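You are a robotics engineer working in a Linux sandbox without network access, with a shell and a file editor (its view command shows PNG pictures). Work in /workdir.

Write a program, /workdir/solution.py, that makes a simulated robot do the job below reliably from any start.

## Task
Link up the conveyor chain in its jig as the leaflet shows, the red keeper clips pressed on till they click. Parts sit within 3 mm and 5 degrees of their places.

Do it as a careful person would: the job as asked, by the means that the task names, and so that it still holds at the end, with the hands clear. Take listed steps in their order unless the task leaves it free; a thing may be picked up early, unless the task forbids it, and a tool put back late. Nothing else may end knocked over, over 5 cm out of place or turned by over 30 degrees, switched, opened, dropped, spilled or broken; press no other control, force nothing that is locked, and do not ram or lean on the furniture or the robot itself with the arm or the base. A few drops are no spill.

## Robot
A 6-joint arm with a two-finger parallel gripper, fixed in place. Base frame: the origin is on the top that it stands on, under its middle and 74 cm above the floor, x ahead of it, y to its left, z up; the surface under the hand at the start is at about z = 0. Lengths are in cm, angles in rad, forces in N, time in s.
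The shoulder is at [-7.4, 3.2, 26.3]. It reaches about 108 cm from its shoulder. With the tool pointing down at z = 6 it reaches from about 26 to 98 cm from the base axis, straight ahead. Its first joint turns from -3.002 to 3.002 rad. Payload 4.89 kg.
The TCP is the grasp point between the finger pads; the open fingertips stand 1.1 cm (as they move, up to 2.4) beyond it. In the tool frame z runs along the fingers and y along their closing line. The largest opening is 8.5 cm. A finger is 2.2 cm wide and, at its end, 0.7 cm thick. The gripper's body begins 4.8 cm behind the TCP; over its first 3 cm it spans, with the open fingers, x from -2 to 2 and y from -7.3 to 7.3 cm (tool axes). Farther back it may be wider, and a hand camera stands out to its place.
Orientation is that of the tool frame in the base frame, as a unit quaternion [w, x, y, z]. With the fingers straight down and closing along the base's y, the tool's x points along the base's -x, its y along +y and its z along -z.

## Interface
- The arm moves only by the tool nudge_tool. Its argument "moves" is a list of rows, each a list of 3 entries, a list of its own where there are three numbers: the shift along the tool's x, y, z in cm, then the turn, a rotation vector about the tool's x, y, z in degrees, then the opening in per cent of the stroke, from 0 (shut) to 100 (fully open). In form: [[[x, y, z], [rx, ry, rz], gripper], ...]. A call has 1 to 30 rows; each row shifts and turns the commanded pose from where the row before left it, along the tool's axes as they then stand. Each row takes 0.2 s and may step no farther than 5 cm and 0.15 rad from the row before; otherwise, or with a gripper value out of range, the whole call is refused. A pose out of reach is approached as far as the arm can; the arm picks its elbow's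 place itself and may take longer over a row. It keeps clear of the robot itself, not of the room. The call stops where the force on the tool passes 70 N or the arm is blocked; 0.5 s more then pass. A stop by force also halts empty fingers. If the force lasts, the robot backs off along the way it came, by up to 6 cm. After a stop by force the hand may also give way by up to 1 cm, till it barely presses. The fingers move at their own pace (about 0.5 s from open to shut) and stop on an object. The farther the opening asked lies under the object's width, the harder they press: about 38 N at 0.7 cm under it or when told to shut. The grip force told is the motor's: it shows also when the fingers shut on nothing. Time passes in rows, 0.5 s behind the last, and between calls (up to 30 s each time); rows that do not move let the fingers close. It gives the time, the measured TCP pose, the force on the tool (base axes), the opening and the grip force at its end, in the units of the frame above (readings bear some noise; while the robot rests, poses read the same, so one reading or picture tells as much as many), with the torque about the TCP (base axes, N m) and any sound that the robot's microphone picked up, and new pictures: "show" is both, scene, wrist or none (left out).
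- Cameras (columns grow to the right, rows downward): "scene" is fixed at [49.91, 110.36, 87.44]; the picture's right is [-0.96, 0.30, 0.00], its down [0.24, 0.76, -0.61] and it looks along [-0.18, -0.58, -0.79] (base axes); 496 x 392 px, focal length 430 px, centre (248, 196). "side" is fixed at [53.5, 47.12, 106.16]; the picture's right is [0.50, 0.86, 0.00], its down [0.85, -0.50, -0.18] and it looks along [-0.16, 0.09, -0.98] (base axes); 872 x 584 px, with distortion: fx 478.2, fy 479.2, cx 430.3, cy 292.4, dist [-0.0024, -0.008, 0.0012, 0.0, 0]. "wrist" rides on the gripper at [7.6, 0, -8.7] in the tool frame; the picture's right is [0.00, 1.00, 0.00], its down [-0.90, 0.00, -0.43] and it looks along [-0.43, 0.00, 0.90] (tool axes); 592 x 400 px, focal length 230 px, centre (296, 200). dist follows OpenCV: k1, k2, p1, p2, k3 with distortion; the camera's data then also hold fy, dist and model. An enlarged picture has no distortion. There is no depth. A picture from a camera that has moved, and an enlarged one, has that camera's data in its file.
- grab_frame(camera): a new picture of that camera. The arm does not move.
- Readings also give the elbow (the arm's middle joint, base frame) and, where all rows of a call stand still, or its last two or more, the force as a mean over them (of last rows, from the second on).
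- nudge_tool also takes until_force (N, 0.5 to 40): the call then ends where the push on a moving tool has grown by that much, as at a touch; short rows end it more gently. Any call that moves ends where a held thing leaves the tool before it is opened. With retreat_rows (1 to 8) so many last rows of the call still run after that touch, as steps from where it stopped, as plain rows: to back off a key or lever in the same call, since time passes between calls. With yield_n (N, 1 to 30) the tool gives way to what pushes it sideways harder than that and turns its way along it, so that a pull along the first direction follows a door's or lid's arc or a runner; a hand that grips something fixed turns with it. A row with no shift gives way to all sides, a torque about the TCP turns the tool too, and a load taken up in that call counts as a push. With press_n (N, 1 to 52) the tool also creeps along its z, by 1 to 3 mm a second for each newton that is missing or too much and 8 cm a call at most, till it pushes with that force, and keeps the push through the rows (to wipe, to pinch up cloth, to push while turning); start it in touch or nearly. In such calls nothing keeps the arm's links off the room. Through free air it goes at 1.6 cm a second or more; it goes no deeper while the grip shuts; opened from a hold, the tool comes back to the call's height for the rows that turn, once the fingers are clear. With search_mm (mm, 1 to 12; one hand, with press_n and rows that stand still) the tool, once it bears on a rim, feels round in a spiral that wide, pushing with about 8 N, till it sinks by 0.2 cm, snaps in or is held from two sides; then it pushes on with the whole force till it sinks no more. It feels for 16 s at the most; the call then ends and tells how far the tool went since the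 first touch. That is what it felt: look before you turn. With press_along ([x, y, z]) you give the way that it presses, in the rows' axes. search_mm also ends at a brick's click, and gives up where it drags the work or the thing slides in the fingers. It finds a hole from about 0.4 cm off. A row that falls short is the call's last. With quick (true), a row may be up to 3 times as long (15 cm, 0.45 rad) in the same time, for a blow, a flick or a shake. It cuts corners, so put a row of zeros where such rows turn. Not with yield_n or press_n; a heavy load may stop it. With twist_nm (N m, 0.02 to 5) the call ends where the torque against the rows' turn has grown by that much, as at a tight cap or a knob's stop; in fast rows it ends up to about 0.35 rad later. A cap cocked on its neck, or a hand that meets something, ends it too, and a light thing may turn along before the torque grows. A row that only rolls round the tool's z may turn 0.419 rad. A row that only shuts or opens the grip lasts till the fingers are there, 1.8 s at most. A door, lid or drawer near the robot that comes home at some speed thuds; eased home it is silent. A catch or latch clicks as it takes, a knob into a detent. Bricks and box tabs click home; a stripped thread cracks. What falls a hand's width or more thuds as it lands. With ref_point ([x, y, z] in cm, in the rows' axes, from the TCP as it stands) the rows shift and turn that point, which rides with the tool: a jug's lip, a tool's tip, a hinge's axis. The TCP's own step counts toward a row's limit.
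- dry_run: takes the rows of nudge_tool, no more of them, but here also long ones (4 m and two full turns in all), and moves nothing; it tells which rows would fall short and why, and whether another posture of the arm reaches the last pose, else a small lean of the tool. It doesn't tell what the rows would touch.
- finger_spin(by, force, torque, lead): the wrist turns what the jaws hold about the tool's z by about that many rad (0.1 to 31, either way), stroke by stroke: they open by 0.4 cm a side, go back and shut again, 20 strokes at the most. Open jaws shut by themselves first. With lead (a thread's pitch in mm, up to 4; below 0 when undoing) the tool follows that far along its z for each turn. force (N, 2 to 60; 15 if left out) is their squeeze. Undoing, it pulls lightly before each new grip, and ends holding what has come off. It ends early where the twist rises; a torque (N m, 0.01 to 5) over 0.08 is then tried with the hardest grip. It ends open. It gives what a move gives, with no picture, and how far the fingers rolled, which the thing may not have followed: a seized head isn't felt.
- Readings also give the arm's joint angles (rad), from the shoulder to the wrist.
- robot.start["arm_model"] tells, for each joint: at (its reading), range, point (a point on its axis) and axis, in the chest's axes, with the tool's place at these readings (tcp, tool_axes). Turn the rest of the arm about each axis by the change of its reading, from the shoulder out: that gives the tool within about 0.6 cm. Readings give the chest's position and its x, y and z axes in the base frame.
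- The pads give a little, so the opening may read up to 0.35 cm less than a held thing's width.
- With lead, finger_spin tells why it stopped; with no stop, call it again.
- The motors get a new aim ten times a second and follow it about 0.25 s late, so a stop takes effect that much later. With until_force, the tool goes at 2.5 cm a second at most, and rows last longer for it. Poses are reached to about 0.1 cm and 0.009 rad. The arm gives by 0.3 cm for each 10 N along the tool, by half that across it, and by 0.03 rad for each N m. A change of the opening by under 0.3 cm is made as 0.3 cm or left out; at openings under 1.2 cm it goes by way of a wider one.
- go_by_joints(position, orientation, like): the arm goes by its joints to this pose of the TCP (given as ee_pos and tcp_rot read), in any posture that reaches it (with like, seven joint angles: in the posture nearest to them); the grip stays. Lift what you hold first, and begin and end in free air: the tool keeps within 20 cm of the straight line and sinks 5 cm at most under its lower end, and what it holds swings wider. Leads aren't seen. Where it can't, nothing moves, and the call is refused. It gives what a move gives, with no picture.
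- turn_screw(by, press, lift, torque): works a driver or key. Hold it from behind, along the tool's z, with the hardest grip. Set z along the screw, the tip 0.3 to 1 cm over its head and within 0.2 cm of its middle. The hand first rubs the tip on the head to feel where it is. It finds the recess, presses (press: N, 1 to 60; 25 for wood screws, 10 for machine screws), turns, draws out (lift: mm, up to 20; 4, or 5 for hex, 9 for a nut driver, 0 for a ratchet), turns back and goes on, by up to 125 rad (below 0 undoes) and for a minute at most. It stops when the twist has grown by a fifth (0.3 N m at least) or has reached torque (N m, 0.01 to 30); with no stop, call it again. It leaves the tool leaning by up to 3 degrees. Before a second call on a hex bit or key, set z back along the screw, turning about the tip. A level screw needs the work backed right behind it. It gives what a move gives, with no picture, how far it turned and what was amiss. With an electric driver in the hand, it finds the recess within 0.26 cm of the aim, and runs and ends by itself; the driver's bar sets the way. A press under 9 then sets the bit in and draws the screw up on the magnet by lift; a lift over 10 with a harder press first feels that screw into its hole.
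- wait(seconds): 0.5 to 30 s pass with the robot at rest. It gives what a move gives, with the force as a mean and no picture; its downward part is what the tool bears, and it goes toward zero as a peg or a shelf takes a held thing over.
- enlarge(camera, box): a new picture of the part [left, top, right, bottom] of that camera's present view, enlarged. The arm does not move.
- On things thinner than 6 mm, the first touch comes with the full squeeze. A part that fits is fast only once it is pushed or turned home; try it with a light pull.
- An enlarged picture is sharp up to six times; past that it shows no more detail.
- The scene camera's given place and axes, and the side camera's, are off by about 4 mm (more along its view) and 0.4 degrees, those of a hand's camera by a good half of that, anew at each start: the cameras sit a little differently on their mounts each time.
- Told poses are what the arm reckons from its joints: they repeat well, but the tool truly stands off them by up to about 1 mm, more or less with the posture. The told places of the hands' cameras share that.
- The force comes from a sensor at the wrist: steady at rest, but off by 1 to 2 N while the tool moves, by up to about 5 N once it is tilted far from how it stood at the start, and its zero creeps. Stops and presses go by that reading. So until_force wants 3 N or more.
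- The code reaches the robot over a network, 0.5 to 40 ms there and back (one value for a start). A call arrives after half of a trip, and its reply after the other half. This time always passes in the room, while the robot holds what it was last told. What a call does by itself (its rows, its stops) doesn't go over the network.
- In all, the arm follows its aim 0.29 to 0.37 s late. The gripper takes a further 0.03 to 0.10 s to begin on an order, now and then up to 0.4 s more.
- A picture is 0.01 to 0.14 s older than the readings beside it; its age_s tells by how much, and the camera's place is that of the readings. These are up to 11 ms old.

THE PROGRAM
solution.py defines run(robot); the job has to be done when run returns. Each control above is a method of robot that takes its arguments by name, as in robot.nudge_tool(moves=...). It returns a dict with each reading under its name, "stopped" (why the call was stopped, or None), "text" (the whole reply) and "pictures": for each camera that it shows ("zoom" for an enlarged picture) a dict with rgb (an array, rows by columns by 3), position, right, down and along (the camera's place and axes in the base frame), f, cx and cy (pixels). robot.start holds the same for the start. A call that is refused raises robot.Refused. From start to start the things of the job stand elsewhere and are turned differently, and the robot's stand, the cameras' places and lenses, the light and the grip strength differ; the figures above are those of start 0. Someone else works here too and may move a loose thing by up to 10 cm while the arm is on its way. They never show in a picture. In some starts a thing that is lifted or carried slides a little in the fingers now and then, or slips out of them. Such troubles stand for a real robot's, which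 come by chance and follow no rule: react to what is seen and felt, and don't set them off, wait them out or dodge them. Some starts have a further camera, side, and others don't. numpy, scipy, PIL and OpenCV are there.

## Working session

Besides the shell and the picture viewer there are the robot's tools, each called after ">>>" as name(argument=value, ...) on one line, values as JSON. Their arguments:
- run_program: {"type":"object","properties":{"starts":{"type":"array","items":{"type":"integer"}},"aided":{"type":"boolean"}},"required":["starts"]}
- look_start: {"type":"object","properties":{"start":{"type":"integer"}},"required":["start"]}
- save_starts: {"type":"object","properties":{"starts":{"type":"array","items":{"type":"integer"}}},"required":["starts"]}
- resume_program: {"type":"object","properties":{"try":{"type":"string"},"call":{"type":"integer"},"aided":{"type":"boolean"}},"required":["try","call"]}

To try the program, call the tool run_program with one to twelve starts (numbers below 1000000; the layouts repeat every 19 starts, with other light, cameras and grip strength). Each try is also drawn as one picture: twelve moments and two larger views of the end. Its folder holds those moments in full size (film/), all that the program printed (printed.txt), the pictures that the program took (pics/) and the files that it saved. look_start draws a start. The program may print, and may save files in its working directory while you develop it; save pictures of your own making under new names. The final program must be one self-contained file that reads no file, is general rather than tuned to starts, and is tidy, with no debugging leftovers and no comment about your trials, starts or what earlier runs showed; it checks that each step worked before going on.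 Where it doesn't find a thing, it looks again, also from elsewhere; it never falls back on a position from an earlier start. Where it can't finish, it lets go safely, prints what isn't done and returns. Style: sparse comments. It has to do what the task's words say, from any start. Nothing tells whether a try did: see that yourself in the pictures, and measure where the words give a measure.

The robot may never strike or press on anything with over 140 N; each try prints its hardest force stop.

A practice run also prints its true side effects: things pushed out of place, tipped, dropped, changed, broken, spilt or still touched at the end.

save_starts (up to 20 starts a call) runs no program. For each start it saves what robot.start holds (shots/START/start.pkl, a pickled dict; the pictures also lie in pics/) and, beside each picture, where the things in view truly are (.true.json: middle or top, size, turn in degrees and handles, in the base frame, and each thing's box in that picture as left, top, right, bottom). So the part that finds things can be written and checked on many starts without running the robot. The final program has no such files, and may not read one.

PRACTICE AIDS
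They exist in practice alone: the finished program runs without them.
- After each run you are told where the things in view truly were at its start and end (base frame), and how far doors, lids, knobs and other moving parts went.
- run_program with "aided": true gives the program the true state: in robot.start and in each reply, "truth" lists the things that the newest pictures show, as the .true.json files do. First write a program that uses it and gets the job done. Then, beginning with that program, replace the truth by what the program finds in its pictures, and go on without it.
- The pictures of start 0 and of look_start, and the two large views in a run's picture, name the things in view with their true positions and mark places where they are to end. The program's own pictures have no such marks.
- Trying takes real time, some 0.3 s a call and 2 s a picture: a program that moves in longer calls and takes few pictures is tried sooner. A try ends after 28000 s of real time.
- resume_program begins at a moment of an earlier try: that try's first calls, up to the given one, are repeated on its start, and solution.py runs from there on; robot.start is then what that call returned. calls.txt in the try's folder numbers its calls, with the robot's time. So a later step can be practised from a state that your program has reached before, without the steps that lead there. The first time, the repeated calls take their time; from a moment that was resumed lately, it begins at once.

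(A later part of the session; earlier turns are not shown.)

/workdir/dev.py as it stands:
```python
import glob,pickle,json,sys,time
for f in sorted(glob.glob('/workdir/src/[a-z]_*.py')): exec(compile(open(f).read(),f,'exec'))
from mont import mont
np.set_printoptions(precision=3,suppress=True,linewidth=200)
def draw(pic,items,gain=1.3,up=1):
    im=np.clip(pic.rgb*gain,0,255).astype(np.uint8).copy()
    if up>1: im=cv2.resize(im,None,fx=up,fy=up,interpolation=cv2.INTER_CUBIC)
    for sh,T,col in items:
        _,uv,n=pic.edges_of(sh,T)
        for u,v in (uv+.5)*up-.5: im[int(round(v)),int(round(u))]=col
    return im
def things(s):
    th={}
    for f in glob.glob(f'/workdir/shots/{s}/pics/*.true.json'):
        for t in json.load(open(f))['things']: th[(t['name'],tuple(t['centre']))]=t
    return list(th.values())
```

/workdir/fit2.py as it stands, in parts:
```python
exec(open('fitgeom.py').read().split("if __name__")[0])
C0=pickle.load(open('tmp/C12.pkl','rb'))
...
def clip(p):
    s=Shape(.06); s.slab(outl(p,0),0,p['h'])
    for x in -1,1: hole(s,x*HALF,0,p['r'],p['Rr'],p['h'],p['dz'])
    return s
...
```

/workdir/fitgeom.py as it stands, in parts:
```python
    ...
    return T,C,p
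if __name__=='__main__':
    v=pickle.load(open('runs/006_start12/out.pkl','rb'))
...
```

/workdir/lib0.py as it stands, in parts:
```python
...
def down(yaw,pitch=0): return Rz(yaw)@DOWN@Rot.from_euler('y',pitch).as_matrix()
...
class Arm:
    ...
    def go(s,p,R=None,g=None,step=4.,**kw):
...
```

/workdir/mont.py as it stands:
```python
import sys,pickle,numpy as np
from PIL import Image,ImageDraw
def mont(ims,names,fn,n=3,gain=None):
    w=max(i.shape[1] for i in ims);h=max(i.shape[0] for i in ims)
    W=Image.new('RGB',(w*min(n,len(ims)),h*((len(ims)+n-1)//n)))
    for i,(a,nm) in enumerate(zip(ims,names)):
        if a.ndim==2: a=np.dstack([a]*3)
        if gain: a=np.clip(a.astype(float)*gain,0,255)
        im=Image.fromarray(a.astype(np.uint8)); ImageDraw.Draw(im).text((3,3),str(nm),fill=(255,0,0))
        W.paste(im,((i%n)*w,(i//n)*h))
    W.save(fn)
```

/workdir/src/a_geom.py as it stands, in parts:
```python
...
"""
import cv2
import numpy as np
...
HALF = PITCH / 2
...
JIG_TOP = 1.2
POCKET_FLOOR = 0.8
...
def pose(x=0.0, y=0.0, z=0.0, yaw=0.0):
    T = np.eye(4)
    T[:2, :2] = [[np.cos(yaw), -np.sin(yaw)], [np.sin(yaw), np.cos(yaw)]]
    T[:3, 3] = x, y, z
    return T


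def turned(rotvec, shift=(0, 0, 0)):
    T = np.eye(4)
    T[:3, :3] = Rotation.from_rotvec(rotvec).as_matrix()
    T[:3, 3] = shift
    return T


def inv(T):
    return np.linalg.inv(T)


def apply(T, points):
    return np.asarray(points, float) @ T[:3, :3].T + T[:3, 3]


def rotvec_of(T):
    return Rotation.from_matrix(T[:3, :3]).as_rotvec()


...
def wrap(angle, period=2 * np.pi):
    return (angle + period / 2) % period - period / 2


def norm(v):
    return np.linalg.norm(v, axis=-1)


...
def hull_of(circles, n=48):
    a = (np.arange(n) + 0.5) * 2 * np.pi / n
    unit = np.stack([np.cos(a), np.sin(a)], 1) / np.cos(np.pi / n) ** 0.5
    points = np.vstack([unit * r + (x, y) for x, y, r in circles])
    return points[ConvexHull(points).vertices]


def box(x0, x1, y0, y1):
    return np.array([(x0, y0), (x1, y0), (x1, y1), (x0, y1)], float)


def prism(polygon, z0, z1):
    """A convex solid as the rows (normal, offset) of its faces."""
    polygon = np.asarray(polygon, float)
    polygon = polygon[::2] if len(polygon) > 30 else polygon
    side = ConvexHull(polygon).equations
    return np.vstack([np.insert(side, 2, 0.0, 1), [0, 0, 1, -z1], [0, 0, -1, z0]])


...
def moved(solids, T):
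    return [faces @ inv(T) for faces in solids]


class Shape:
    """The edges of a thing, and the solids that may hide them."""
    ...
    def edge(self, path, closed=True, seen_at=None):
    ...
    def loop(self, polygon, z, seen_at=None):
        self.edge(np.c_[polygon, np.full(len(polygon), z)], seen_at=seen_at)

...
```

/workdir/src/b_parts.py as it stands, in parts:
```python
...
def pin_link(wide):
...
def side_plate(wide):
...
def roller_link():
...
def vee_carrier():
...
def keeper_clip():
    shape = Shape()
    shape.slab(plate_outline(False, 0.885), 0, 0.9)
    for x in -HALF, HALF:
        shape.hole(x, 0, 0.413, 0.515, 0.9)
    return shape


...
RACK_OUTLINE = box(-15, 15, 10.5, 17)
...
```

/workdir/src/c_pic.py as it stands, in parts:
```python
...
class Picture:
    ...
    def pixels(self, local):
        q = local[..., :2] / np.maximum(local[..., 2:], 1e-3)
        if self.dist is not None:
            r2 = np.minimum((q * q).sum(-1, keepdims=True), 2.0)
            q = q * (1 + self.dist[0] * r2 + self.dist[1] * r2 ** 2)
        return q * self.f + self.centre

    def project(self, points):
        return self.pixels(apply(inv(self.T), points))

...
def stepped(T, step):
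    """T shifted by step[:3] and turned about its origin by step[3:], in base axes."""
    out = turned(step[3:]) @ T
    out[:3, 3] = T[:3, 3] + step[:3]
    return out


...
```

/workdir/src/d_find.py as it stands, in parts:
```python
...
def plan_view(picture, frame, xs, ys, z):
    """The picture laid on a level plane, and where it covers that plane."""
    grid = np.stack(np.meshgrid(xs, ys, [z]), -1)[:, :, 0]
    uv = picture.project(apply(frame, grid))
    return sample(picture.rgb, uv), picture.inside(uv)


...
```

View /workdir/tmp/a.png

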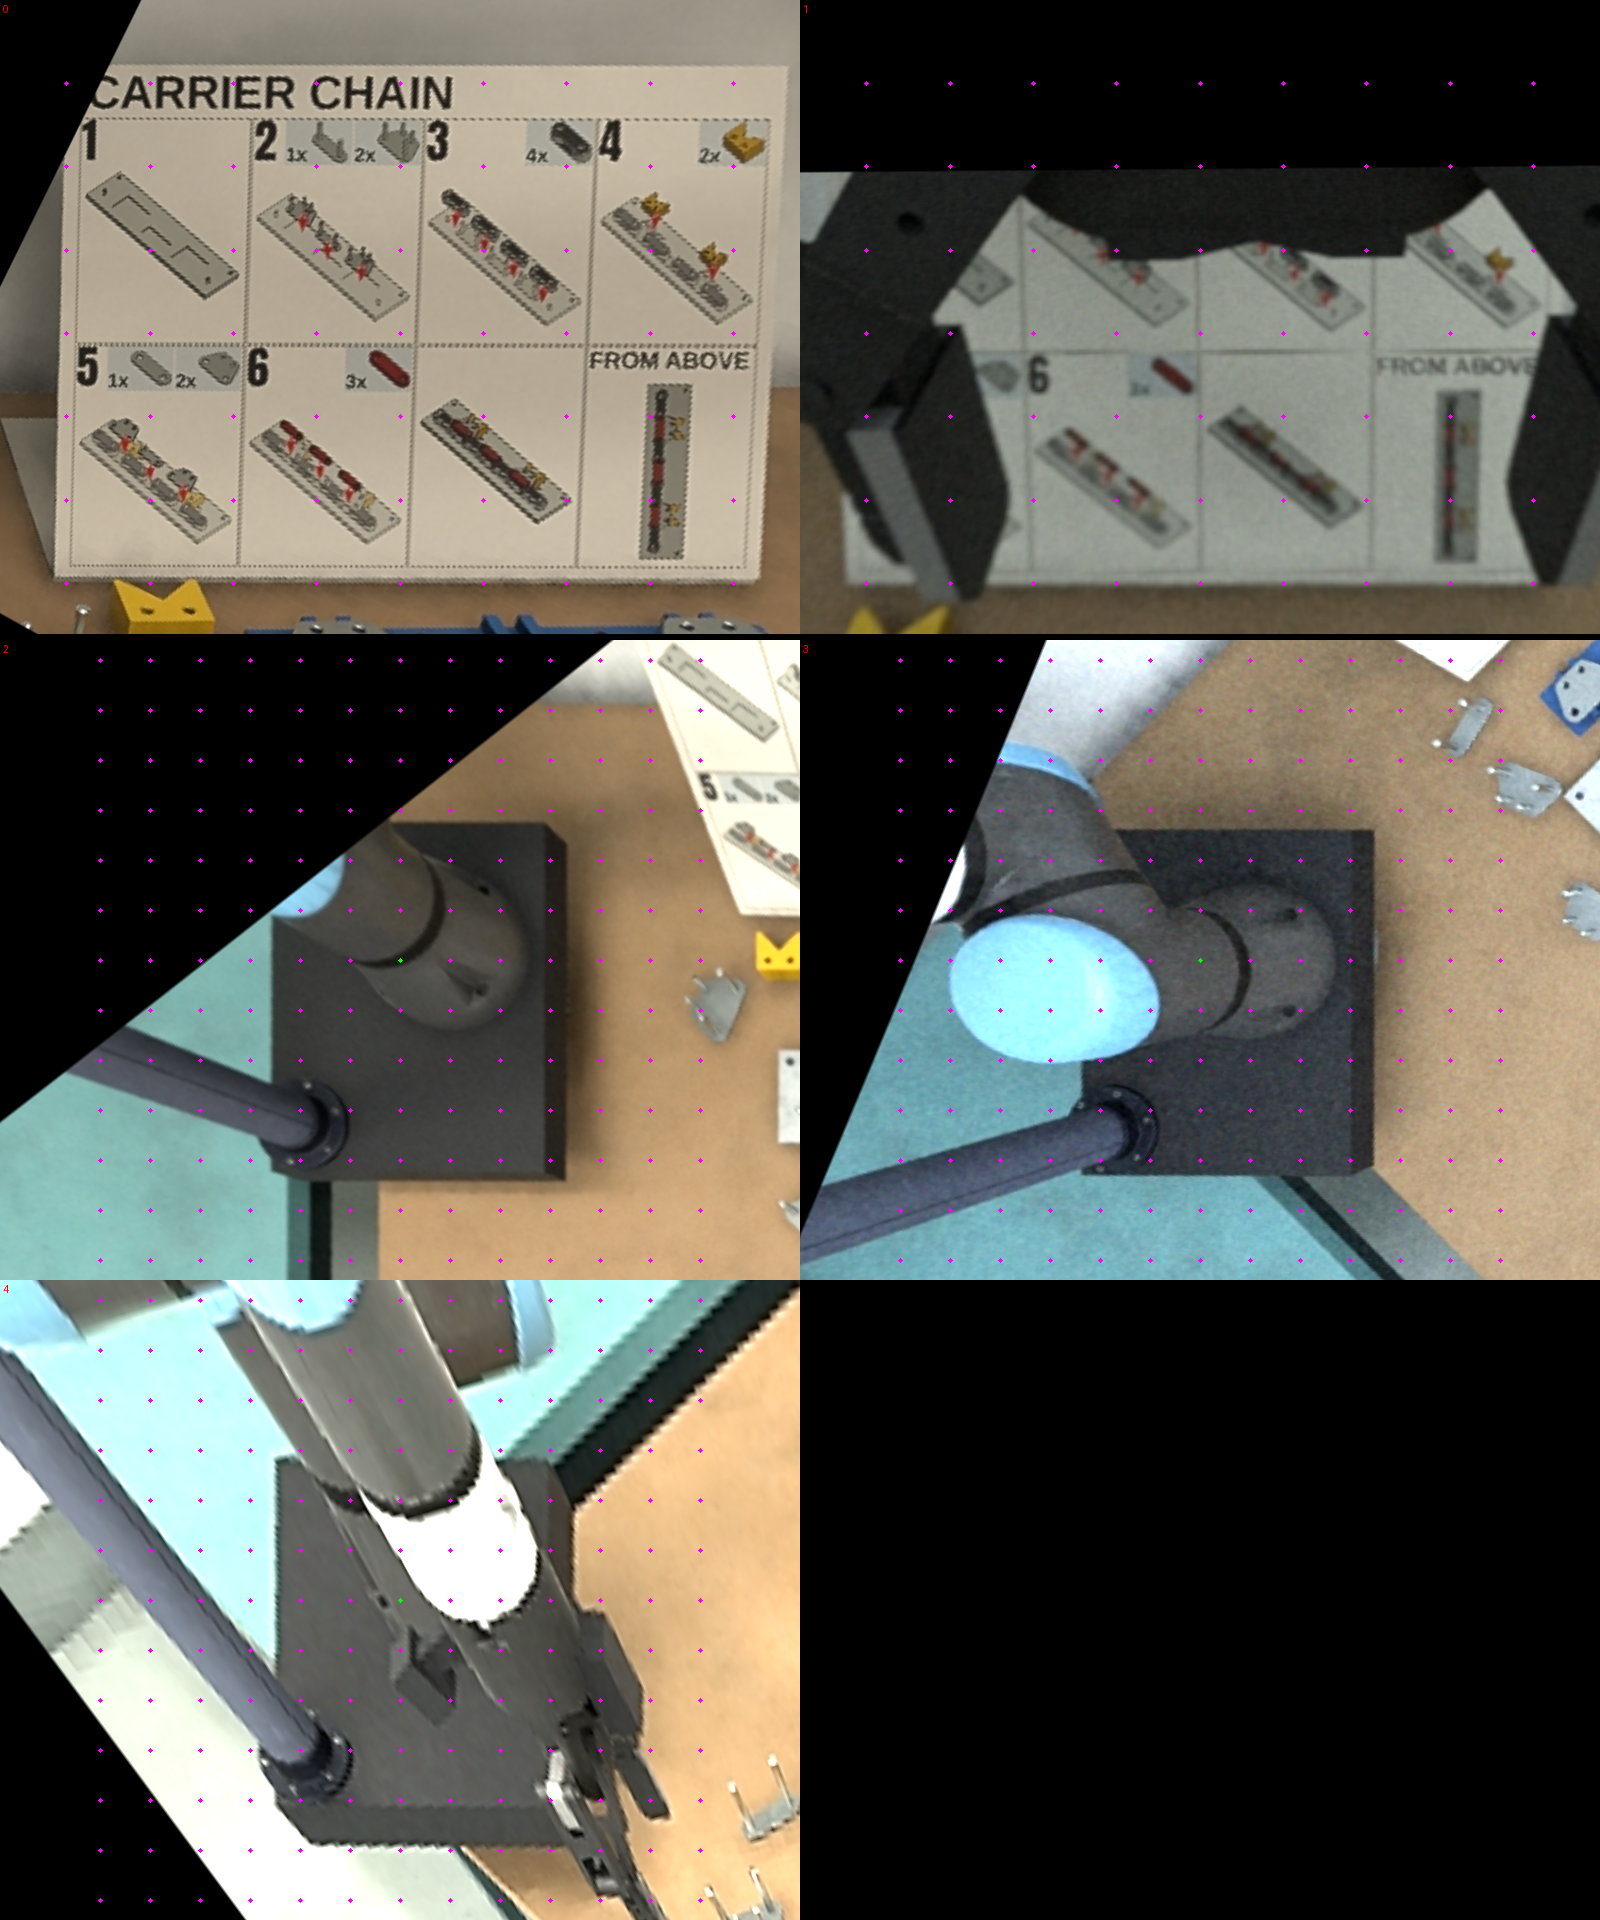

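```bash
cd /workdir; cat > t2.py <<'E'
exec(open('fitgeom.py').read().split("if __name__")[0])
exec(open('dev.py').read())
d=pickle.load(open('runs/008_start12/out.pkl','rb'))
ims=[]
for a in 58,60,62:
  L=pose(51.2,18.6,0,np.radians(-1))@pose(0,-9.65,0.2)@turned([np.radians(a),0,0])
  for k in 'leaf4','leaf3':
    pic=Picture(d[k][0])
    if k=='leaf3':
        s=Shape(.3)
        for y in 0,14,28,30.4: s.edge(apply(turned([np.radians(a),0,0]),[(-21,y,0),(21,y,0)]),False)
        for x in -21,21: s.edge(apply(turned([np.radians(a),0,0]),[(x,0,0),(x,30.4,0)]),False)
        s.loop(box(-21,21,0,19.3),-.2)
        ims.append(draw(pic,[(s,pose(51.2,18.6,0,np.radians(-1))@pose(0,-9.65,0.2),(255,0,0))],up=2)[300:,400:900]);continue
    im,_=plan_view(pic,L,np.arange(-24,24,.08),np.arange(35,-3,-.08),0)
    im=im.astype(np.uint8).copy()
    for i in range(-20,21,5):
        for j in range(0,35,5): cv2.circle(im,(int((i+24)/.08),int((35-j)/.08)),2,(255,0,255),-1)
    ims.append(im)
mont(ims[::2]+ims[1::2],range(6),'tmp/a.png',3)
E
python3 t2.py
```

```text
(no output)
```

View /workdir/tmp/a.png

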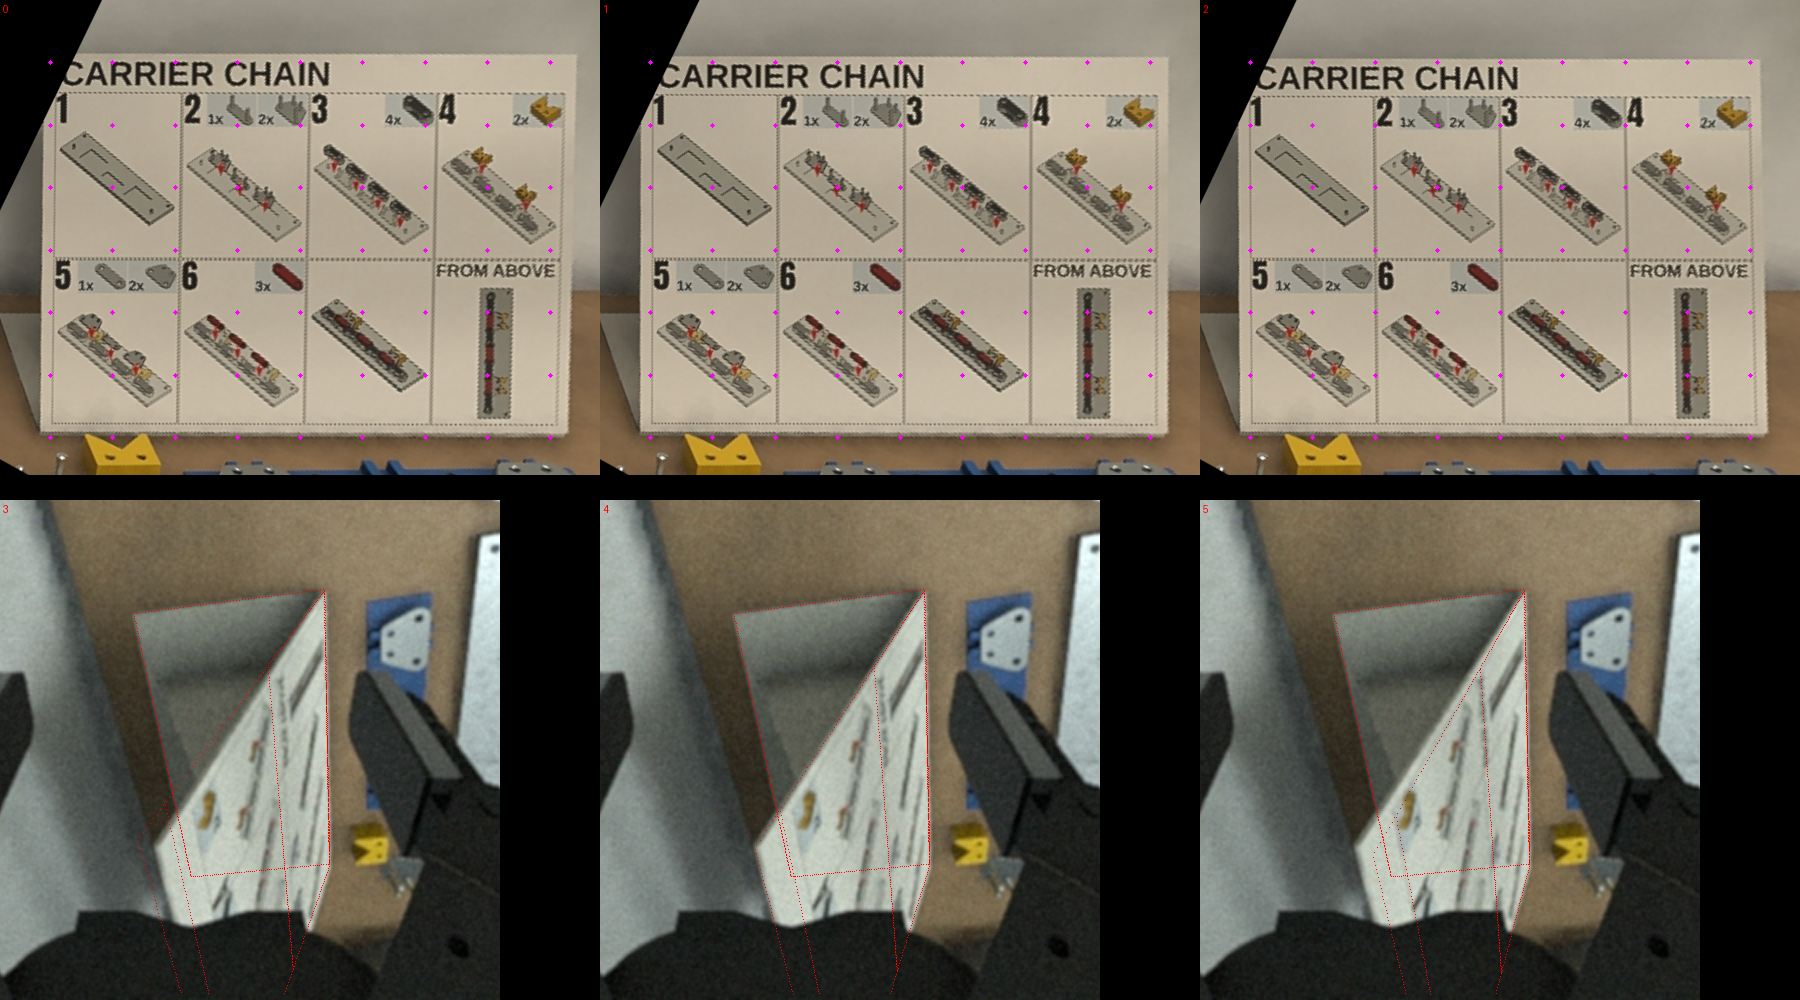

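```bash
cd /workdir; python3 - <<'E'
exec(open('dev.py').read())
L=[]
for s in range(19):
    for t in things(s):
        if t['name']!='leaflet': L.append((round(float(np.hypot(t['centre'][0]-6,t['centre'][1])),1),round(float(np.hypot(*t['centre'][:2])),1),s,t['name'],t['centre'][:2],t['yaw']))
L.sort()
for l in L[:22]+L[-8:]: print(l)
E
cat lib0.py > solution.py; cat >> solution.py <<'E'
def run(robot):
    a=Arm(robot)
    R=down(np.pi)
    a.go([45,-5,20],down(-np.pi/2))
    R=a.R
    for z in 2.5,6,10,14,20,30:
        for x in 25,27,29,31,33:
            d=R.T@(np.array([x,0,z])-a.p)
            r=robot.dry_run(moves=[[list(map(float,d)),[0,0,0],100]])
            print(z,x,r['text'].replace('\n',' | '))
    print({k:v for k,v in r.items()})
E
```

```text
(15.1, 20.9, 2, 'narrow pin link', [20.6, -3.7], 60.0)
(17.8, 23.7, 13, 'yellow vee carrier', [23.2, -4.7], 102.0)
(18.8, 24.4, 15, 'wide pin link', [23.4, -7.0], 63.0)
(21.3, 27.3, 12, 'wide pin link', [27.3, -0.6], 68.0)
(22.8, 24.7, 5, 'wide pin link', [10.6, 22.3], 170.0)
(23.6, 29.4, 6, 'wide pin link', [28.3, -7.8], -119.0)
(23.7, 29.6, 2, 'wide pin link', [29.0, -5.8], -106.0)
(24.4, 25.1, 0, 'wide pin link', [5.9, 24.4], -95.0)
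(24.6, 30.1, 16, 'red keeper clip', [28.4, -10.1], -27.0)
(26.7, 32.6, 6, 'yellow vee carrier', [32.4, 4.0], -156.0)
(26.8, 28.0, 17, 'wide pin link', [8.3, 26.7], -109.0)
(27.4, 31.6, 17, 'narrow pin link', [24.0, 20.6], -71.0)
(27.6, 32.5, 3, 'wide pin link', [27.4, 17.4], 159.0)
(27.6, 33.2, 9, 'red keeper clip', [31.6, -10.3], -171.0)
(27.9, 33.5, 1, 'narrow pin link', [31.9, -10.3], -147.0)
(28.2, 26.8, 17, 'yellow vee carrier', [-3.3, 26.6], 131.0)
(28.6, 34.6, 13, 'wide pin link', [34.2, -5.0], -130.0)
(28.7, 32.3, 3, 'narrow pin link', [21.1, 24.4], 57.0)
(28.8, 29.8, 18, 'wide pin link', [8.2, -28.7], -84.0)
(29.0, 34.9, 3, 'wide pin link', [34.7, 3.9], 145.0)
(29.3, 35.3, 12, 'yellow vee carrier', [35.0, 4.5], 0.0)
(29.4, 34.4, 15, 'yellow vee carrier', [29.2, -18.1], -13.0)
(92.9, 94.2, 17, 'black roller link', [22.7, 91.4], 144.0)
(93.3, 93.8, 7, 'black roller link', [10.8, 93.2], -8.0)
(93.6, 95.3, 5, 'black roller link', [29.1, 90.7], -155.0)
(94.2, 95.9, 10, 'yellow vee carrier', [29.9, 91.1], -59.0)
(95.7, 97.0, 18, 'black roller link', [23.1, -94.2], -79.0)
(96.2, 101.6, 1, 'black roller link', [91.1, -44.9], 55.0)
(97.5, 103.1, 14, 'black roller link', [96.7, -35.7], 117.0)
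(99.8, 101.7, 18, 'black roller link', [35.0, -95.5], 53.0)
```

>>> run_program(starts=[12])

```text
start 12: the program ran to its end; ended at 3 s after 31 calls; force stops 0; side effects: none; picture: runs/009_start12/film.png
truly, at the start (base frame, cm): wide pin link middle [38.9, -23.4, 2.1], turned -160.0 degrees; wide side plate middle [44.5, 1.0, 1.4], turned 0.0 degrees; narrow pin link middle [33.6, -36.2, 2.1], turned 176.0 degrees; narrow side plate middle [54.8, 0.1, 1.4], turned 2.0 degrees; wide pin link middle [27.3, -0.6, 2.1], turned 68.0 degrees; wide side plate middle [65.5, 1.0, 1.4], turned 0.0 degrees; black roller link middle [82.7, -7.9, 1.2], turned -30.0 degrees; black roller link middle [59.6, -28.7, 1.2], turned -67.0 degrees; black roller link middle [89.0, -28.6, 1.2], turned -105.0 degrees; black roller link middle [69.0, -42.1, 1.2], turned -135.0 degrees; yellow vee carrier middle [35.0, 4.5, 1.2], turned 0.0 degrees; yellow vee carrier middle [79.7, -28.1, 1.2], turned -93.0 degrees; red keeper clip middle [58.6, -19.3, 0.5], turned 65.0 degrees; red keeper clip middle [48.2, -23.2, 0.5], turned 55.0 degrees; red keeper clip middle [68.6, -29.1, 0.5], turned -28.0 degrees; leaflet middle [51.2, 18.6, 13.3], turned -1.0 degrees
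truly, at the end (base frame, cm): wide pin link middle [38.9, -23.4, 2.1], turned -160.0 degrees; wide side plate middle [44.5, 1.0, 1.4], turned 0.0 degrees; narrow pin link middle [33.6, -36.2, 2.1], turned 176.0 degrees; narrow side plate middle [54.8, 0.1, 1.4], turned 2.0 degrees; wide pin link middle [27.3, -0.6, 2.1], turned 68.0 degrees; wide side plate middle [65.5, 1.0, 1.4], turned 0.0 degrees; black roller link middle [82.7, -7.9, 1.2], turned -30.0 degrees; black roller link middle [59.6, -28.7, 1.2], turned -67.0 degrees; black roller link middle [89.0, -28.6, 1.2], turned -105.0 degrees; black roller link middle [69.0, -42.1, 1.2], turned -135.0 degrees; yellow vee carrier middle [35.0, 4.5, 1.2], turned 0.0 degrees; yellow vee carrier middle [79.7, -28.1, 1.2], turned -93.0 degrees; red keeper clip middle [58.6, -19.3, 0.5], turned 65.0 degrees; red keeper clip middle [48.2, -23.2, 0.5], turned 55.0 degrees; red keeper clip middle [68.6, -29.1, 0.5], turned -28.0 degrees; leaflet middle [51.2, 18.6, 13.3], turned -1.0 degrees
 row 1 (row 1: the arm would meet the robot's body; short by 5.2 cm and 0.0 rad; another posture of the arm reaches the last pose)
6 31 would fall short: row 1 (row 1: the arm would meet the robot's body; short by 3.1 cm and 0.0 rad; no clear posture reaches the last pose from here; it does with the tool turned by [0.0, 0.262, 0.0] rad about the base axes)
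6 33 would fall short: row 1 (row 1: the arm would meet the robot's body; short by 0.7 cm and 0.0 rad; no clear posture reaches the last pose from here; it does with the tool turned by [0.0, 0.262, 0.0] rad about the base axes)
10 25 would fall short: row 1 (row 1: the arm would meet the robot's body; short by 6.6 cm and 0.0 rad; another posture of the arm reaches the last pose)
10 27 would fall short: row 1 (row 1: the arm would meet the robot's body; short by 4.9 cm and 0.0 rad; another posture of the arm reaches the last pose)
10 29 would fall short: row 1 (row 1: the arm would meet the robot's body; short by 3.2 cm and 0.0 rad; no clear posture reaches the last pose from here; it does with the tool turned by [0.0, 0.262, 0.0] rad about the base axes)
10 31 would fall short: row 1 (row 1: the arm would meet the robot's body; short by 1.4 cm and 0.0 rad; no clear posture reaches the last pose from here; it does with the tool turned by [0.0, 0.262, 0.0] rad about the base axes)
10 33 every row is in reach
14 25 would fall short: row 1 (row 1: the arm would meet the robot's body; short by 3.9 cm and 0.0 rad; no clear posture reaches the last pose from here; it does with the tool turned by [0.0, 0.262, 0.0] rad about the base axes)
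14 27 would fall short: row 1 (row 1: the arm would meet the robot's body; short by 2.1 cm and 0.0 rad; no clear posture reaches the last pose from here; it does with the tool turned by [0.0, 0.262, 0.0] rad about the base axes)
14 29 would fall short: row 1 (row 1: the arm would meet the robot's body; short by 0.6 cm and 0.0 rad; no clear posture reaches the last pose from here; it does with the tool turned by [0.0, 0.262, 0.0] rad about the base axes)
14 31 every row is in reach
14 33 every row is in reach
20 25 every row is in reach
20 27 every row is in reach
20 29 every row is in reach
20 31 every row is in reach
20 33 every row is in reach
30 25 every row is in reach
30 27 every row is in reach
30 29 every row is in reach
30 31 every row is in reach
30 33 every row is in reach
{'stopped': None, 'text': 'every row is in reach', 'every row is in reach': '', 'pictures': {}}
```

```bash
cd /workdir; cat $(ls -d runs/*|tail -1)/printed.txt | cut -c1-420
```

```text
2.5 25 would fall short: row 1 (row 1: the arm would meet the robot's body; short by 10.4 cm and 0.0 rad; another posture of the arm reaches the last pose)
2.5 27 would fall short: row 1 (row 1: the arm would meet the robot's body; short by 8.5 cm and 0.0 rad; another posture of the arm reaches the last pose)
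2.5 29 would fall short: row 1 (row 1: the arm would meet the robot's body; short by 6.5 cm and 0.0 rad; another posture of the arm reaches the last pose)
2.5 31 would fall short: row 1 (row 1: the arm would meet the robot's body; short by 4.4 cm and 0.0 rad; another posture of the arm reaches the last pose)
2.5 33 would fall short: row 1 (row 1: the arm would meet the robot's body; short by 2.0 cm and 0.0 rad; no clear posture reaches the last pose from here; it does with the tool turned by [0.0, 0.262, 0.0] rad about the base axes)
6 25 would fall short: row 1 (row 1: the arm would meet the robot's body; short by 8.7 cm and 0.0 rad; another posture of the arm reaches the last pose)
6 27 would fall short: row 1 (row 1: the arm would meet the robot's body; short by 7.0 cm and 0.0 rad; another posture of the arm reaches the last pose)
6 29 would fall short: row 1 (row 1: the arm would meet the robot's body; short by 5.2 cm and 0.0 rad; another posture of the arm reaches the last pose)
6 31 would fall short: row 1 (row 1: the arm would meet the robot's body; short by 3.1 cm and 0.0 rad; no clear posture reaches the last pose from here; it does with the tool turned by [0.0, 0.262, 0.0] rad about the base axes)
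6 33 would fall short: row 1 (row 1: the arm would meet the robot's body; short by 0.7 cm and 0.0 rad; no clear posture reaches the last pose from here; it does with the tool turned by [0.0, 0.262, 0.0] rad about the base axes)
10 25 would fall short: row 1 (row 1: the arm would meet the robot's body; short by 6.6 cm and 0.0 rad; another posture of the arm reaches the last pose)
10 27 would fall short: row 1 (row 1: the arm would meet the robot's body; short by 4.9 cm and 0.0 rad; another posture of the arm reaches the last pose)
10 29 would fall short: row 1 (row 1: the arm would meet the robot's body; short by 3.2 cm and 0.0 rad; no clear posture reaches the last pose from here; it does with the tool turned by [0.0, 0.262, 0.0] rad about the base axes)
10 31 would fall short: row 1 (row 1: the arm would meet the robot's body; short by 1.4 cm and 0.0 rad; no clear posture reaches the last pose from here; it does with the tool turned by [0.0, 0.262, 0.0] rad about the base axes)
10 33 every row is in reach
14 25 would fall short: row 1 (row 1: the arm would meet the robot's body; short by 3.9 cm and 0.0 rad; no clear posture reaches the last pose from here; it does with the tool turned by [0.0, 0.262, 0.0] rad about the base axes)
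14 27 would fall short: row 1 (row 1: the arm would meet the robot's body; short by 2.1 cm and 0.0 rad; no clear posture reaches the last pose from here; it does with the tool turned by [0.0, 0.262, 0.0] rad about the base axes)
14 29 would fall short: row 1 (row 1: the arm would meet the robot's body; short by 0.6 cm and 0.0 rad; no clear posture reaches the last pose from here; it does with the tool turned by [0.0, 0.262, 0.0] rad about the base axes)
14 31 every row is in reach
14 33 every row is in reach
20 25 every row is in reach
20 27 every row is in reach
20 29 every row is in reach
20 31 every row is in reach
20 33 every row is in reach
30 25 every row is in reach
30 27 every row is in reach
30 29 every row is in reach
30 31 every row is in reach
30 33 every row is in reach
{'stopped': None, 'text': 'every row is in reach', 'every row is in reach': '', 'pictures': {}}
```

```bash
cd /workdir; cat >> src/b_parts.py <<'E'


def leaflet_shape():
    """The leaning board; the origin is the middle of its lower edge."""
    shape = Shape(0.5)
    face = turned([np.radians(60), 0, 0], (0, 0.1, 0.5))
    shape.edge(apply(face, np.c_[box(-21, 21, 0, 30), np.zeros(4)]))
    for x in -10.1, 0, 10.1:
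        shape.edge(apply(face, [(x, 0.75, 0), (x, 27, 0)]), closed=False)
    for v in 13.9, 27:
        shape.edge(apply(face, [(-20.2, v, 0), (20.2, v, 0)]), closed=False)
    return shape


def hull_solid(points):
    return np.unique(np.round(ConvexHull(points).equations, 4), axis=0)


LEAFLET = leaflet_shape()
LEAFLET_SOLID = hull_solid([(x, y, z) for x in (-21, 21) for y, z in
                            ((0, 0), (0, 0.5), (15.1, 26.6), (15.8, 26.6), (19.4, 0))])
STAND_SOLIDS = [prism(box(-12.5, 15.3, -21.3, 13.4), 6, 10.2), prism(hull_of([(6, 0, 9.5)], 12), 0, 6),
                prism(hull_of([(6, 0, 7.8)], 12), 10, 33), prism(hull_of([(-9, -16, 4.5)], 8), 10, 90)]
RACK_SOLIDS = [prism(RACK_OUTLINE, 0, 0.3)] + [
    prism(box(x + dx - 0.38, x + dx + 0.38, 10.75, 16.8), 0, 1.2)
    for x in (-10.5, 0, 10.5) for dx in (-0.98, 0.98)]

# A grip: the hand's place and turn on the part, the width between the pads, the height of the
# fingertips over the underside, and its cost. Parts are only fitted in grips that cost under 1.
Grip = namedtuple("Grip", "x y yaw width height cost")
Kind = namedtuple("Kind", "name shape colour symmetric thickness centre grips")
ACROSS, LENGTHWISE = 0.0, np.pi / 2


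def pin_grips():
    by_one_pin = [Grip(x, 0, a, 0.8, 0.9, 2.0) for x in (-HALF, HALF)
                  for a in np.radians(np.arange(0, 180, 15))]
    return [Grip(0, 0, LENGTHWISE, 5.87, 0.9, 0)] + by_one_pin


def shifted_grips(y, width, height, reach):
    return [Grip(x, y, ACROSS, width, height, 0.5 * abs(x)) for x in np.linspace(-reach, reach, 5)]


WIDE_LINK = Kind("wide pin link", pin_link(True), "grey", False, 0.4, 1.2, pin_grips())
NARROW_LINK = Kind("narrow pin link", pin_link(False), "grey", True, 0.4, 0, pin_grips())
ROLLER = Kind("roller link", roller_link(), "black", True, 2.4, 0,
              shifted_grips(0, 2.29, 0.2, 0.3) + [Grip(0, 0, LENGTHWISE, 7.94, 0.5, 3.0)]
              + [Grip(x, 0, a, 2.86, 0.3, 2.0) for x in (-HALF, HALF)
                 for a in np.radians([-45, -30, -15, 0, 15, 30, 45])])
CARRIER = Kind("vee carrier", vee_carrier(), "yellow", False, 2.4, 3.4,
               [Grip(0, y, LENGTHWISE, 4.8, 0.5, abs(y - 3.5)) for y in (3.5, 3.0, 4.2)]
               + [Grip(x, 3.7, ACROSS, 4.0, 0.5, 2.0) for x in (-1.8, 1.8)])
WIDE_PLATE = Kind("wide side plate", side_plate(True), "grey", False, 0.4, 1.2,
                  shifted_grips(1.225, 4.74, 0.05, 0.5) + [Grip(0, 0, LENGTHWISE, 7.37, 0.05, 3.0)])
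NARROW_PLATE = Kind("narrow side plate", side_plate(False), "grey", True, 0.4, 0,
                    shifted_grips(0, 2.29, 0.05, 1.0) + [Grip(0, 0, LENGTHWISE, 7.37, 0.05, 3.0)])
CLIP = Kind("keeper clip", keeper_clip(), "red", True, 0.9, 0,
            shifted_grips(0, 1.77, 0.2, 0.8) + [Grip(0, 0, LENGTHWISE, 6.85, 0.15, 3.0)]
            + [Grip(x, 0, ACROSS, 1.77, z, 1.5 + z) for x in (-2.4, -1.6, 0, 1.6, 2.4) for z in (0.2, 0.45)])
KINDS = [WIDE_LINK, NARROW_LINK, ROLLER, CARRIER, WIDE_PLATE, NARROW_PLATE, CLIP]

# The leaflet's steps 2 to 6: part, place along the chain in pitches, height of its underside,
# and the height of the pins or the rim that it has to pass.
Step = namedtuple("Step", "kind pitches seat entry")
STEPS = (
    [Step(NARROW_LINK if n == 0 else WIDE_LINK, n, POCKET_FLOOR, JIG_TOP) for n in (0, -2, 2)]
    + [Step(ROLLER, n, 1.2, 5.02) for n in (-1, 1, -3, 3)]
    + [Step(CARRIER, n, 1.2, 4.12) for n in (-2, 2)]
    + [Step(NARROW_PLATE if n == 0 else WIDE_PLATE, n, 3.6, 5.02) for n in (0, -2, 2)]
    + [Step(CLIP, n, 4.0, 5.02) for n in (0, -2, 2)])
E
sed -i 's/^import cv2/from collections import namedtuple\n\nimport cv2/' src/a_geom.py
cat > src/e_arm.py <<'E'


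# ---------------------------------------------------------------- the arm
# The hand's frame is the tool's turned upright: z from the fingertips toward the wrist,
# y along the closing line, the camera on its -x side.

FLIP = np.diag([-1.0, 1.0, -1.0, 1.0])
STROKE = 8.55


def tip_depth(width):
    """How far the fingertips stand beyond the TCP."""
    return np.interp(width, [0, 1.3, 2.3, 3.43, 4.73, 6.0, 6.8, 7.72, 8.52],
                     [2.39, 2.44, 2.43, 2.34, 2.17, 1.91, 1.7, 1.39, 1.11])


def hand_hulls(width):
    """The corners of the hand's convex pieces."""
    y, z = width / 2, -tip_depth(width)
    hulls = []
    for side in -1, 1:
        for profile, half in (
                ([(y, z), (y + 0.66, z), (y, z + 3.8), (y + 0.66, z + 3.8)], 1.1),
                ([(y + 0.6, z + 0.6), (y + 1.35, z + 0.6), (y + 0.6, z + 3.8), (y + 1.4, z + 3.8)], 0.8),
                ([(y, z + 3.8), (y + 1.4, z + 3.3), (y + 3.1, z + 4), (y + 3.2, z + 5),
                  (7, 7.5), (6.8, 10), (0.7, 8)], 1.9)):
            hulls.append([(x, side * a, b) for a, b in profile for x in (-half, half)])
    for xs, half, zs in (((-2, 2), 3.8, (4.8, 8)), ((-3.8, 3.8), 3.8, (7, 19)),
                         ((3.8, 5.5), 1.8, (8.5, 14.5)), ((-10, -6.2), 1.5, (7.8, 12))):
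        hulls.append([(x, side * half, b) for x in xs for side in (-1, 1) for b in zs])
    return [np.array(h, float) for h in hulls]


def hand_points(width, spacing):
    points = []
    for corners in hand_hulls(width):
        step = spacing * (1 if corners[:, 2].min() < 1 else 3)
        for i, a in enumerate(corners):
            for b in corners[:i]:
                points.append(np.linspace(a, b, int(norm(b - a) / step) + 2))
    points = np.vstack(points)
    _, first = np.unique(np.round(points / (0.7 * spacing)), axis=0, return_index=True)
    return np.vstack([points[first]] + hand_hulls(width))


def gaps(points, solids):
    """A lower bound on each point's distance from the solids."""
    out = np.full(points.shape[:-1], np.inf)
    for faces in solids:
        out = np.minimum(out, (points @ faces[:, :3].T + faces[:, 3]).max(-1))
    return out


def euler_of(H):
    return np.r_[H[:3, 3], Rotation.from_matrix(H[:3, :3]).as_euler("ZYX")]


def from_euler(values):
    values = np.asarray(values, float)
    H = np.tile(np.eye(4), values.shape[:-1] + (1, 1))
    H[..., :3, :3] = Rotation.from_euler("ZYX", values[..., 3:]).as_matrix()
    H[..., :3, 3] = values[..., :3]
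    return H


def between(a, b, step=3.5):
    """Euler poses after a up to b, close enough together for one row each."""
    n = max(1, int(np.ceil(max(norm(b[:3] - a[:3]) / step, abs(b[3:] - a[3:]).sum() / 0.135))))
    return np.linspace(a, b, n + 1)[1:]


def line(A, B, step=3.5):
    a, b = euler_of(A), euler_of(B)
    b[3:] = a[3:] + wrap(b[3:] - a[3:])
    return list(from_euler(between(a, b, step)))


class Stuck(Exception):
    """Something went wrong that another attempt may mend."""


class Arm:
    def __init__(self, robot):
        self.robot = robot
        self.now = robot.start
        self.axis = np.array(robot.start["arm_model"]["point"][0]) + robot.start["chest position"]
        self.aim = self.hand
        self.doubt = 0.05 ** 2
        self.opening = self.width
        self.correction = np.eye(4)
        self.mount = inv(self.hand) @ Picture(robot.start["pictures"]["wrist"]).told
        self.lens = Picture(robot.start["pictures"]["wrist"])

    @property
    def hand(self):
        w, x, y, z = self.now["tcp_rot"]
        return turned(Rotation.from_quat([x, y, z, w]).as_rotvec(), self.now["ee_pos"]) @ FLIP

    @property
    def width(self):
        return self.now["width"]

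    def posture(self, H):
        """For hand poses: the margin of reach, the last joint's angle, and points in the wrist."""
        up = H[..., :3, 2]
        wrist = H[..., :3, 3] + 24.2 * up
        d = wrist - self.axis
        first = np.arctan2(d[..., 1], d[..., 0]) - np.arcsin(13.35 / np.maximum(norm(d[..., :2]), 13.4))
        left = np.stack([-np.sin(first), np.cos(first), 0 * first], -1)
        ahead = np.cross(left, up)
        ahead /= norm(ahead)[..., None]
        bend = wrist - 10 * ahead
        span = norm(bend - 13.35 * left - self.axis)
        x = H[..., :3, 0]
        roll = -np.arctan2((x * np.cross(up, ahead)).sum(-1), (x * ahead).sum(-1))
        margin = np.minimum(np.minimum(span - 17, 80.6 - span), norm(d[..., :2]) - 22)
        bodies = np.stack([wrist - 4 * up, wrist, bend, bend - 7 * left, bend - 14 * left], -2)
        return margin, roll, bodies

    def rows(self, poses):
        rows, before = [], self.aim @ FLIP
        for H in poses:
            step = inv(before) @ H @ FLIP
            rows.append([step[:3, 3].tolist(), np.degrees(rotvec_of(step)).tolist(),
                         float(np.clip(100 * self.opening / STROKE, 0, 100))])
            before = H @ FLIP
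        return rows

    def can_follow(self, poses):
        some = list(poses)[::-int(np.ceil(len(poses) / 28))][::-1]
        try:
            return "fall short" not in self.robot.dry_run(moves=self.rows(some))["text"]
        except self.robot.Refused:
            return False

    def follow(self, poses, touching=False, **options):
        """Runs one row for each pose. Returns why it stopped early, or None."""
        for i in range(0, len(poses), 30):
            part = poses[i:i + 30]
            begin = self.aim
            self.now = self.robot.nudge_tool(moves=self.rows(part), **options)
            stopped = self.now["stopped"]
            dbg_call(self, part, options)  #DBG
            if stopped and "row's line" in stopped:
                path = np.array([begin] + list(part))
                fine = np.linspace(path[:-1], path[1:], 30).reshape(-1, 4, 4)
                self.aim = turned(rotvec_of(min(path, key=lambda H: norm(H[:3, 3] - self.hand[:3, 3]))),
                                  min(fine[:, :3, 3], key=lambda p: norm(p - self.hand[:3, 3])))
                self.doubt += 0.05 ** 2
            elif stopped or "press_n" in options:
                self.aim, self.doubt = self.hand, 0.05 ** 2
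            else:
                self.aim = part[-1].copy()
                self.doubt += (0.003 * norm(self.aim[:3, 3] - begin[:3, 3])) ** 2 + 0.005 ** 2
                if not touching:
                    self.settle()
            if stopped:
                return stopped
        return None

    def settle(self):
        """In free air the measured pose tells where the commanded one lies."""
        error = self.hand[:3, 3] - self.aim[:3, 3]
        gain = 1.0 if norm(error) > 0.25 else self.doubt / (self.doubt + 0.035 ** 2)
        self.doubt *= 1 - gain
        twist = rotvec_of(self.hand @ inv(self.aim))
        self.aim = stepped(self.aim, np.r_[gain * error, (1.0 if norm(twist) > 0.02 else 0.08) * twist])

    def move(self, H, step=3.5):
        stopped = self.follow(line(self.aim, H, step) + [H])
        if stopped:
            raise Stuck(stopped)

    def feel(self, H, force, step=0.15):
        """Moves toward H till the push grows by the force. Returns whether it did."""
        stopped = self.follow(line(self.aim, H, step), touching=True, until_force=force)
        if stopped and "as much as was asked" not in stopped:
            raise Stuck(stopped)
        return bool(stopped)

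    def set_opening(self, width):
        self.opening = min(width, STROKE)
        return self.follow([self.aim] * 3, touching=True)

    def look(self, points=None, zoom=1.0):
        """A picture from the hand camera; with points, enlarged to just hold them."""
        size = self.lens.size
        corner, span = np.zeros(2), size.astype(float)
        if points is not None:
            uv = self.lens.pixels(apply(inv(self.hand @ self.mount @ self.correction), points))
            low, high = np.clip(uv.min(0), 0, size), np.clip(uv.max(0), 0, size)
            span = size * np.clip(((high - low) / size).max() / zoom, 1 / 6, 1)
            corner = np.clip((low + high - span) / 2, 0, size - span)
        reply = self.robot.enlarge(camera="wrist", box=np.r_[corner, corner + span].tolist())
        solids = moved([hull_solid(h) for h in hand_hulls(self.width)[:-1]], self.hand)
        return Picture(reply["pictures"]["zoom"], self.correction, solids)
E
cat > t3.py <<'E'
exec(open('dev.py').read())
class R: pass
r=R(); r.start=pickle.load(open('shots/12/start.pkl','rb'))
a=Arm(r)
v=pickle.load(open('runs/006_start12/out.pkl','rb'))
for c,p,Rm,j in v[:8]:
    H=np.eye(4);H[:3,:3]=Rm;H[:3,3]=p;H=H@FLIP
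    m,roll,b=a.posture(H); print(j,m,roll,euler_of(H))
print(len(hand_points(3,.35)),len(hand_points(3,1)))
d=pickle.load(open('runs/008_start12/out.pkl','rb'))
ims=[]
for k in 'front100w','front60w','front30w':
    c,p,Rm,w=d[k];H=np.eye(4);H[:3,:3]=Rm;H[:3,3]=p;H=H@FLIP
    pic=Picture(c); im=np.clip(pic.rgb*1.5,0,255).astype(np.uint8).copy()
    for h in hand_hulls(w)[:-1]:
        cv2.polylines(im,[cv2.convexHull(np.clip(pic.project(apply(H,h)),-3000,3000).astype(np.int32))],True,(0,255,0))
    ims.append(im)
mont(ims,range(3),'tmp/a.png')
E
python3 t3.py
```

```text
[-0.525, 0.328, 0.0, 2.117, 2.443, 1.573, -2.1] 23.175646537306896 -2.0978732665942132 [ 54.99  -12.9    12.31    1.574   0.      0.   ]
[-0.508, 0.286, 0.0, 2.18, 2.466, 1.571, -0.506] 20.934464581701477 -0.5050289335302766 [ 53.18  -10.93   12.29   -0.002   0.      0.   ]
[-0.48, 0.332, 0.0, 2.11, 2.44, 1.576, -3.06] 23.427349549190843 -3.0589793107580587 [ 55.63  -10.89   12.26    2.58   -0.002   0.007]
[-0.503, 0.347, 0.0, 2.087, 2.436, 1.571, -2.859] 24.21697466667223 -2.857018938540763 [ 56.31  -12.33   12.33    2.356   0.004  -0.002]
[-0.525, 0.3, 0.0, 2.157, 2.459, 1.574, -1.314] 21.68503472048598 -1.3144928482988356 [ 53.66  -12.26   12.29    0.789   0.001  -0.002]
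[-0.74, 0.442, 0.0, 1.962, 2.122, 1.276, -2.347] 28.52788919649857 -2.346936192339263 [ 55.02  -17.1    10.72    1.566  -0.403   0.002]
[-0.325, 0.342, 0.0, 2.176, 2.621, 1.852, -1.908] 21.011720633826137 -1.9071090094966852 [55.    -9.47  12.4    1.567  0.298 -0.006]
[-0.621, 0.159, 0.0, 1.922, 2.077, 1.576, -2.197] 29.908908170689365 -2.1978597572104084 [ 55.06  -18.86   24.89    1.576   0.001   0.007]
4147 1088
```

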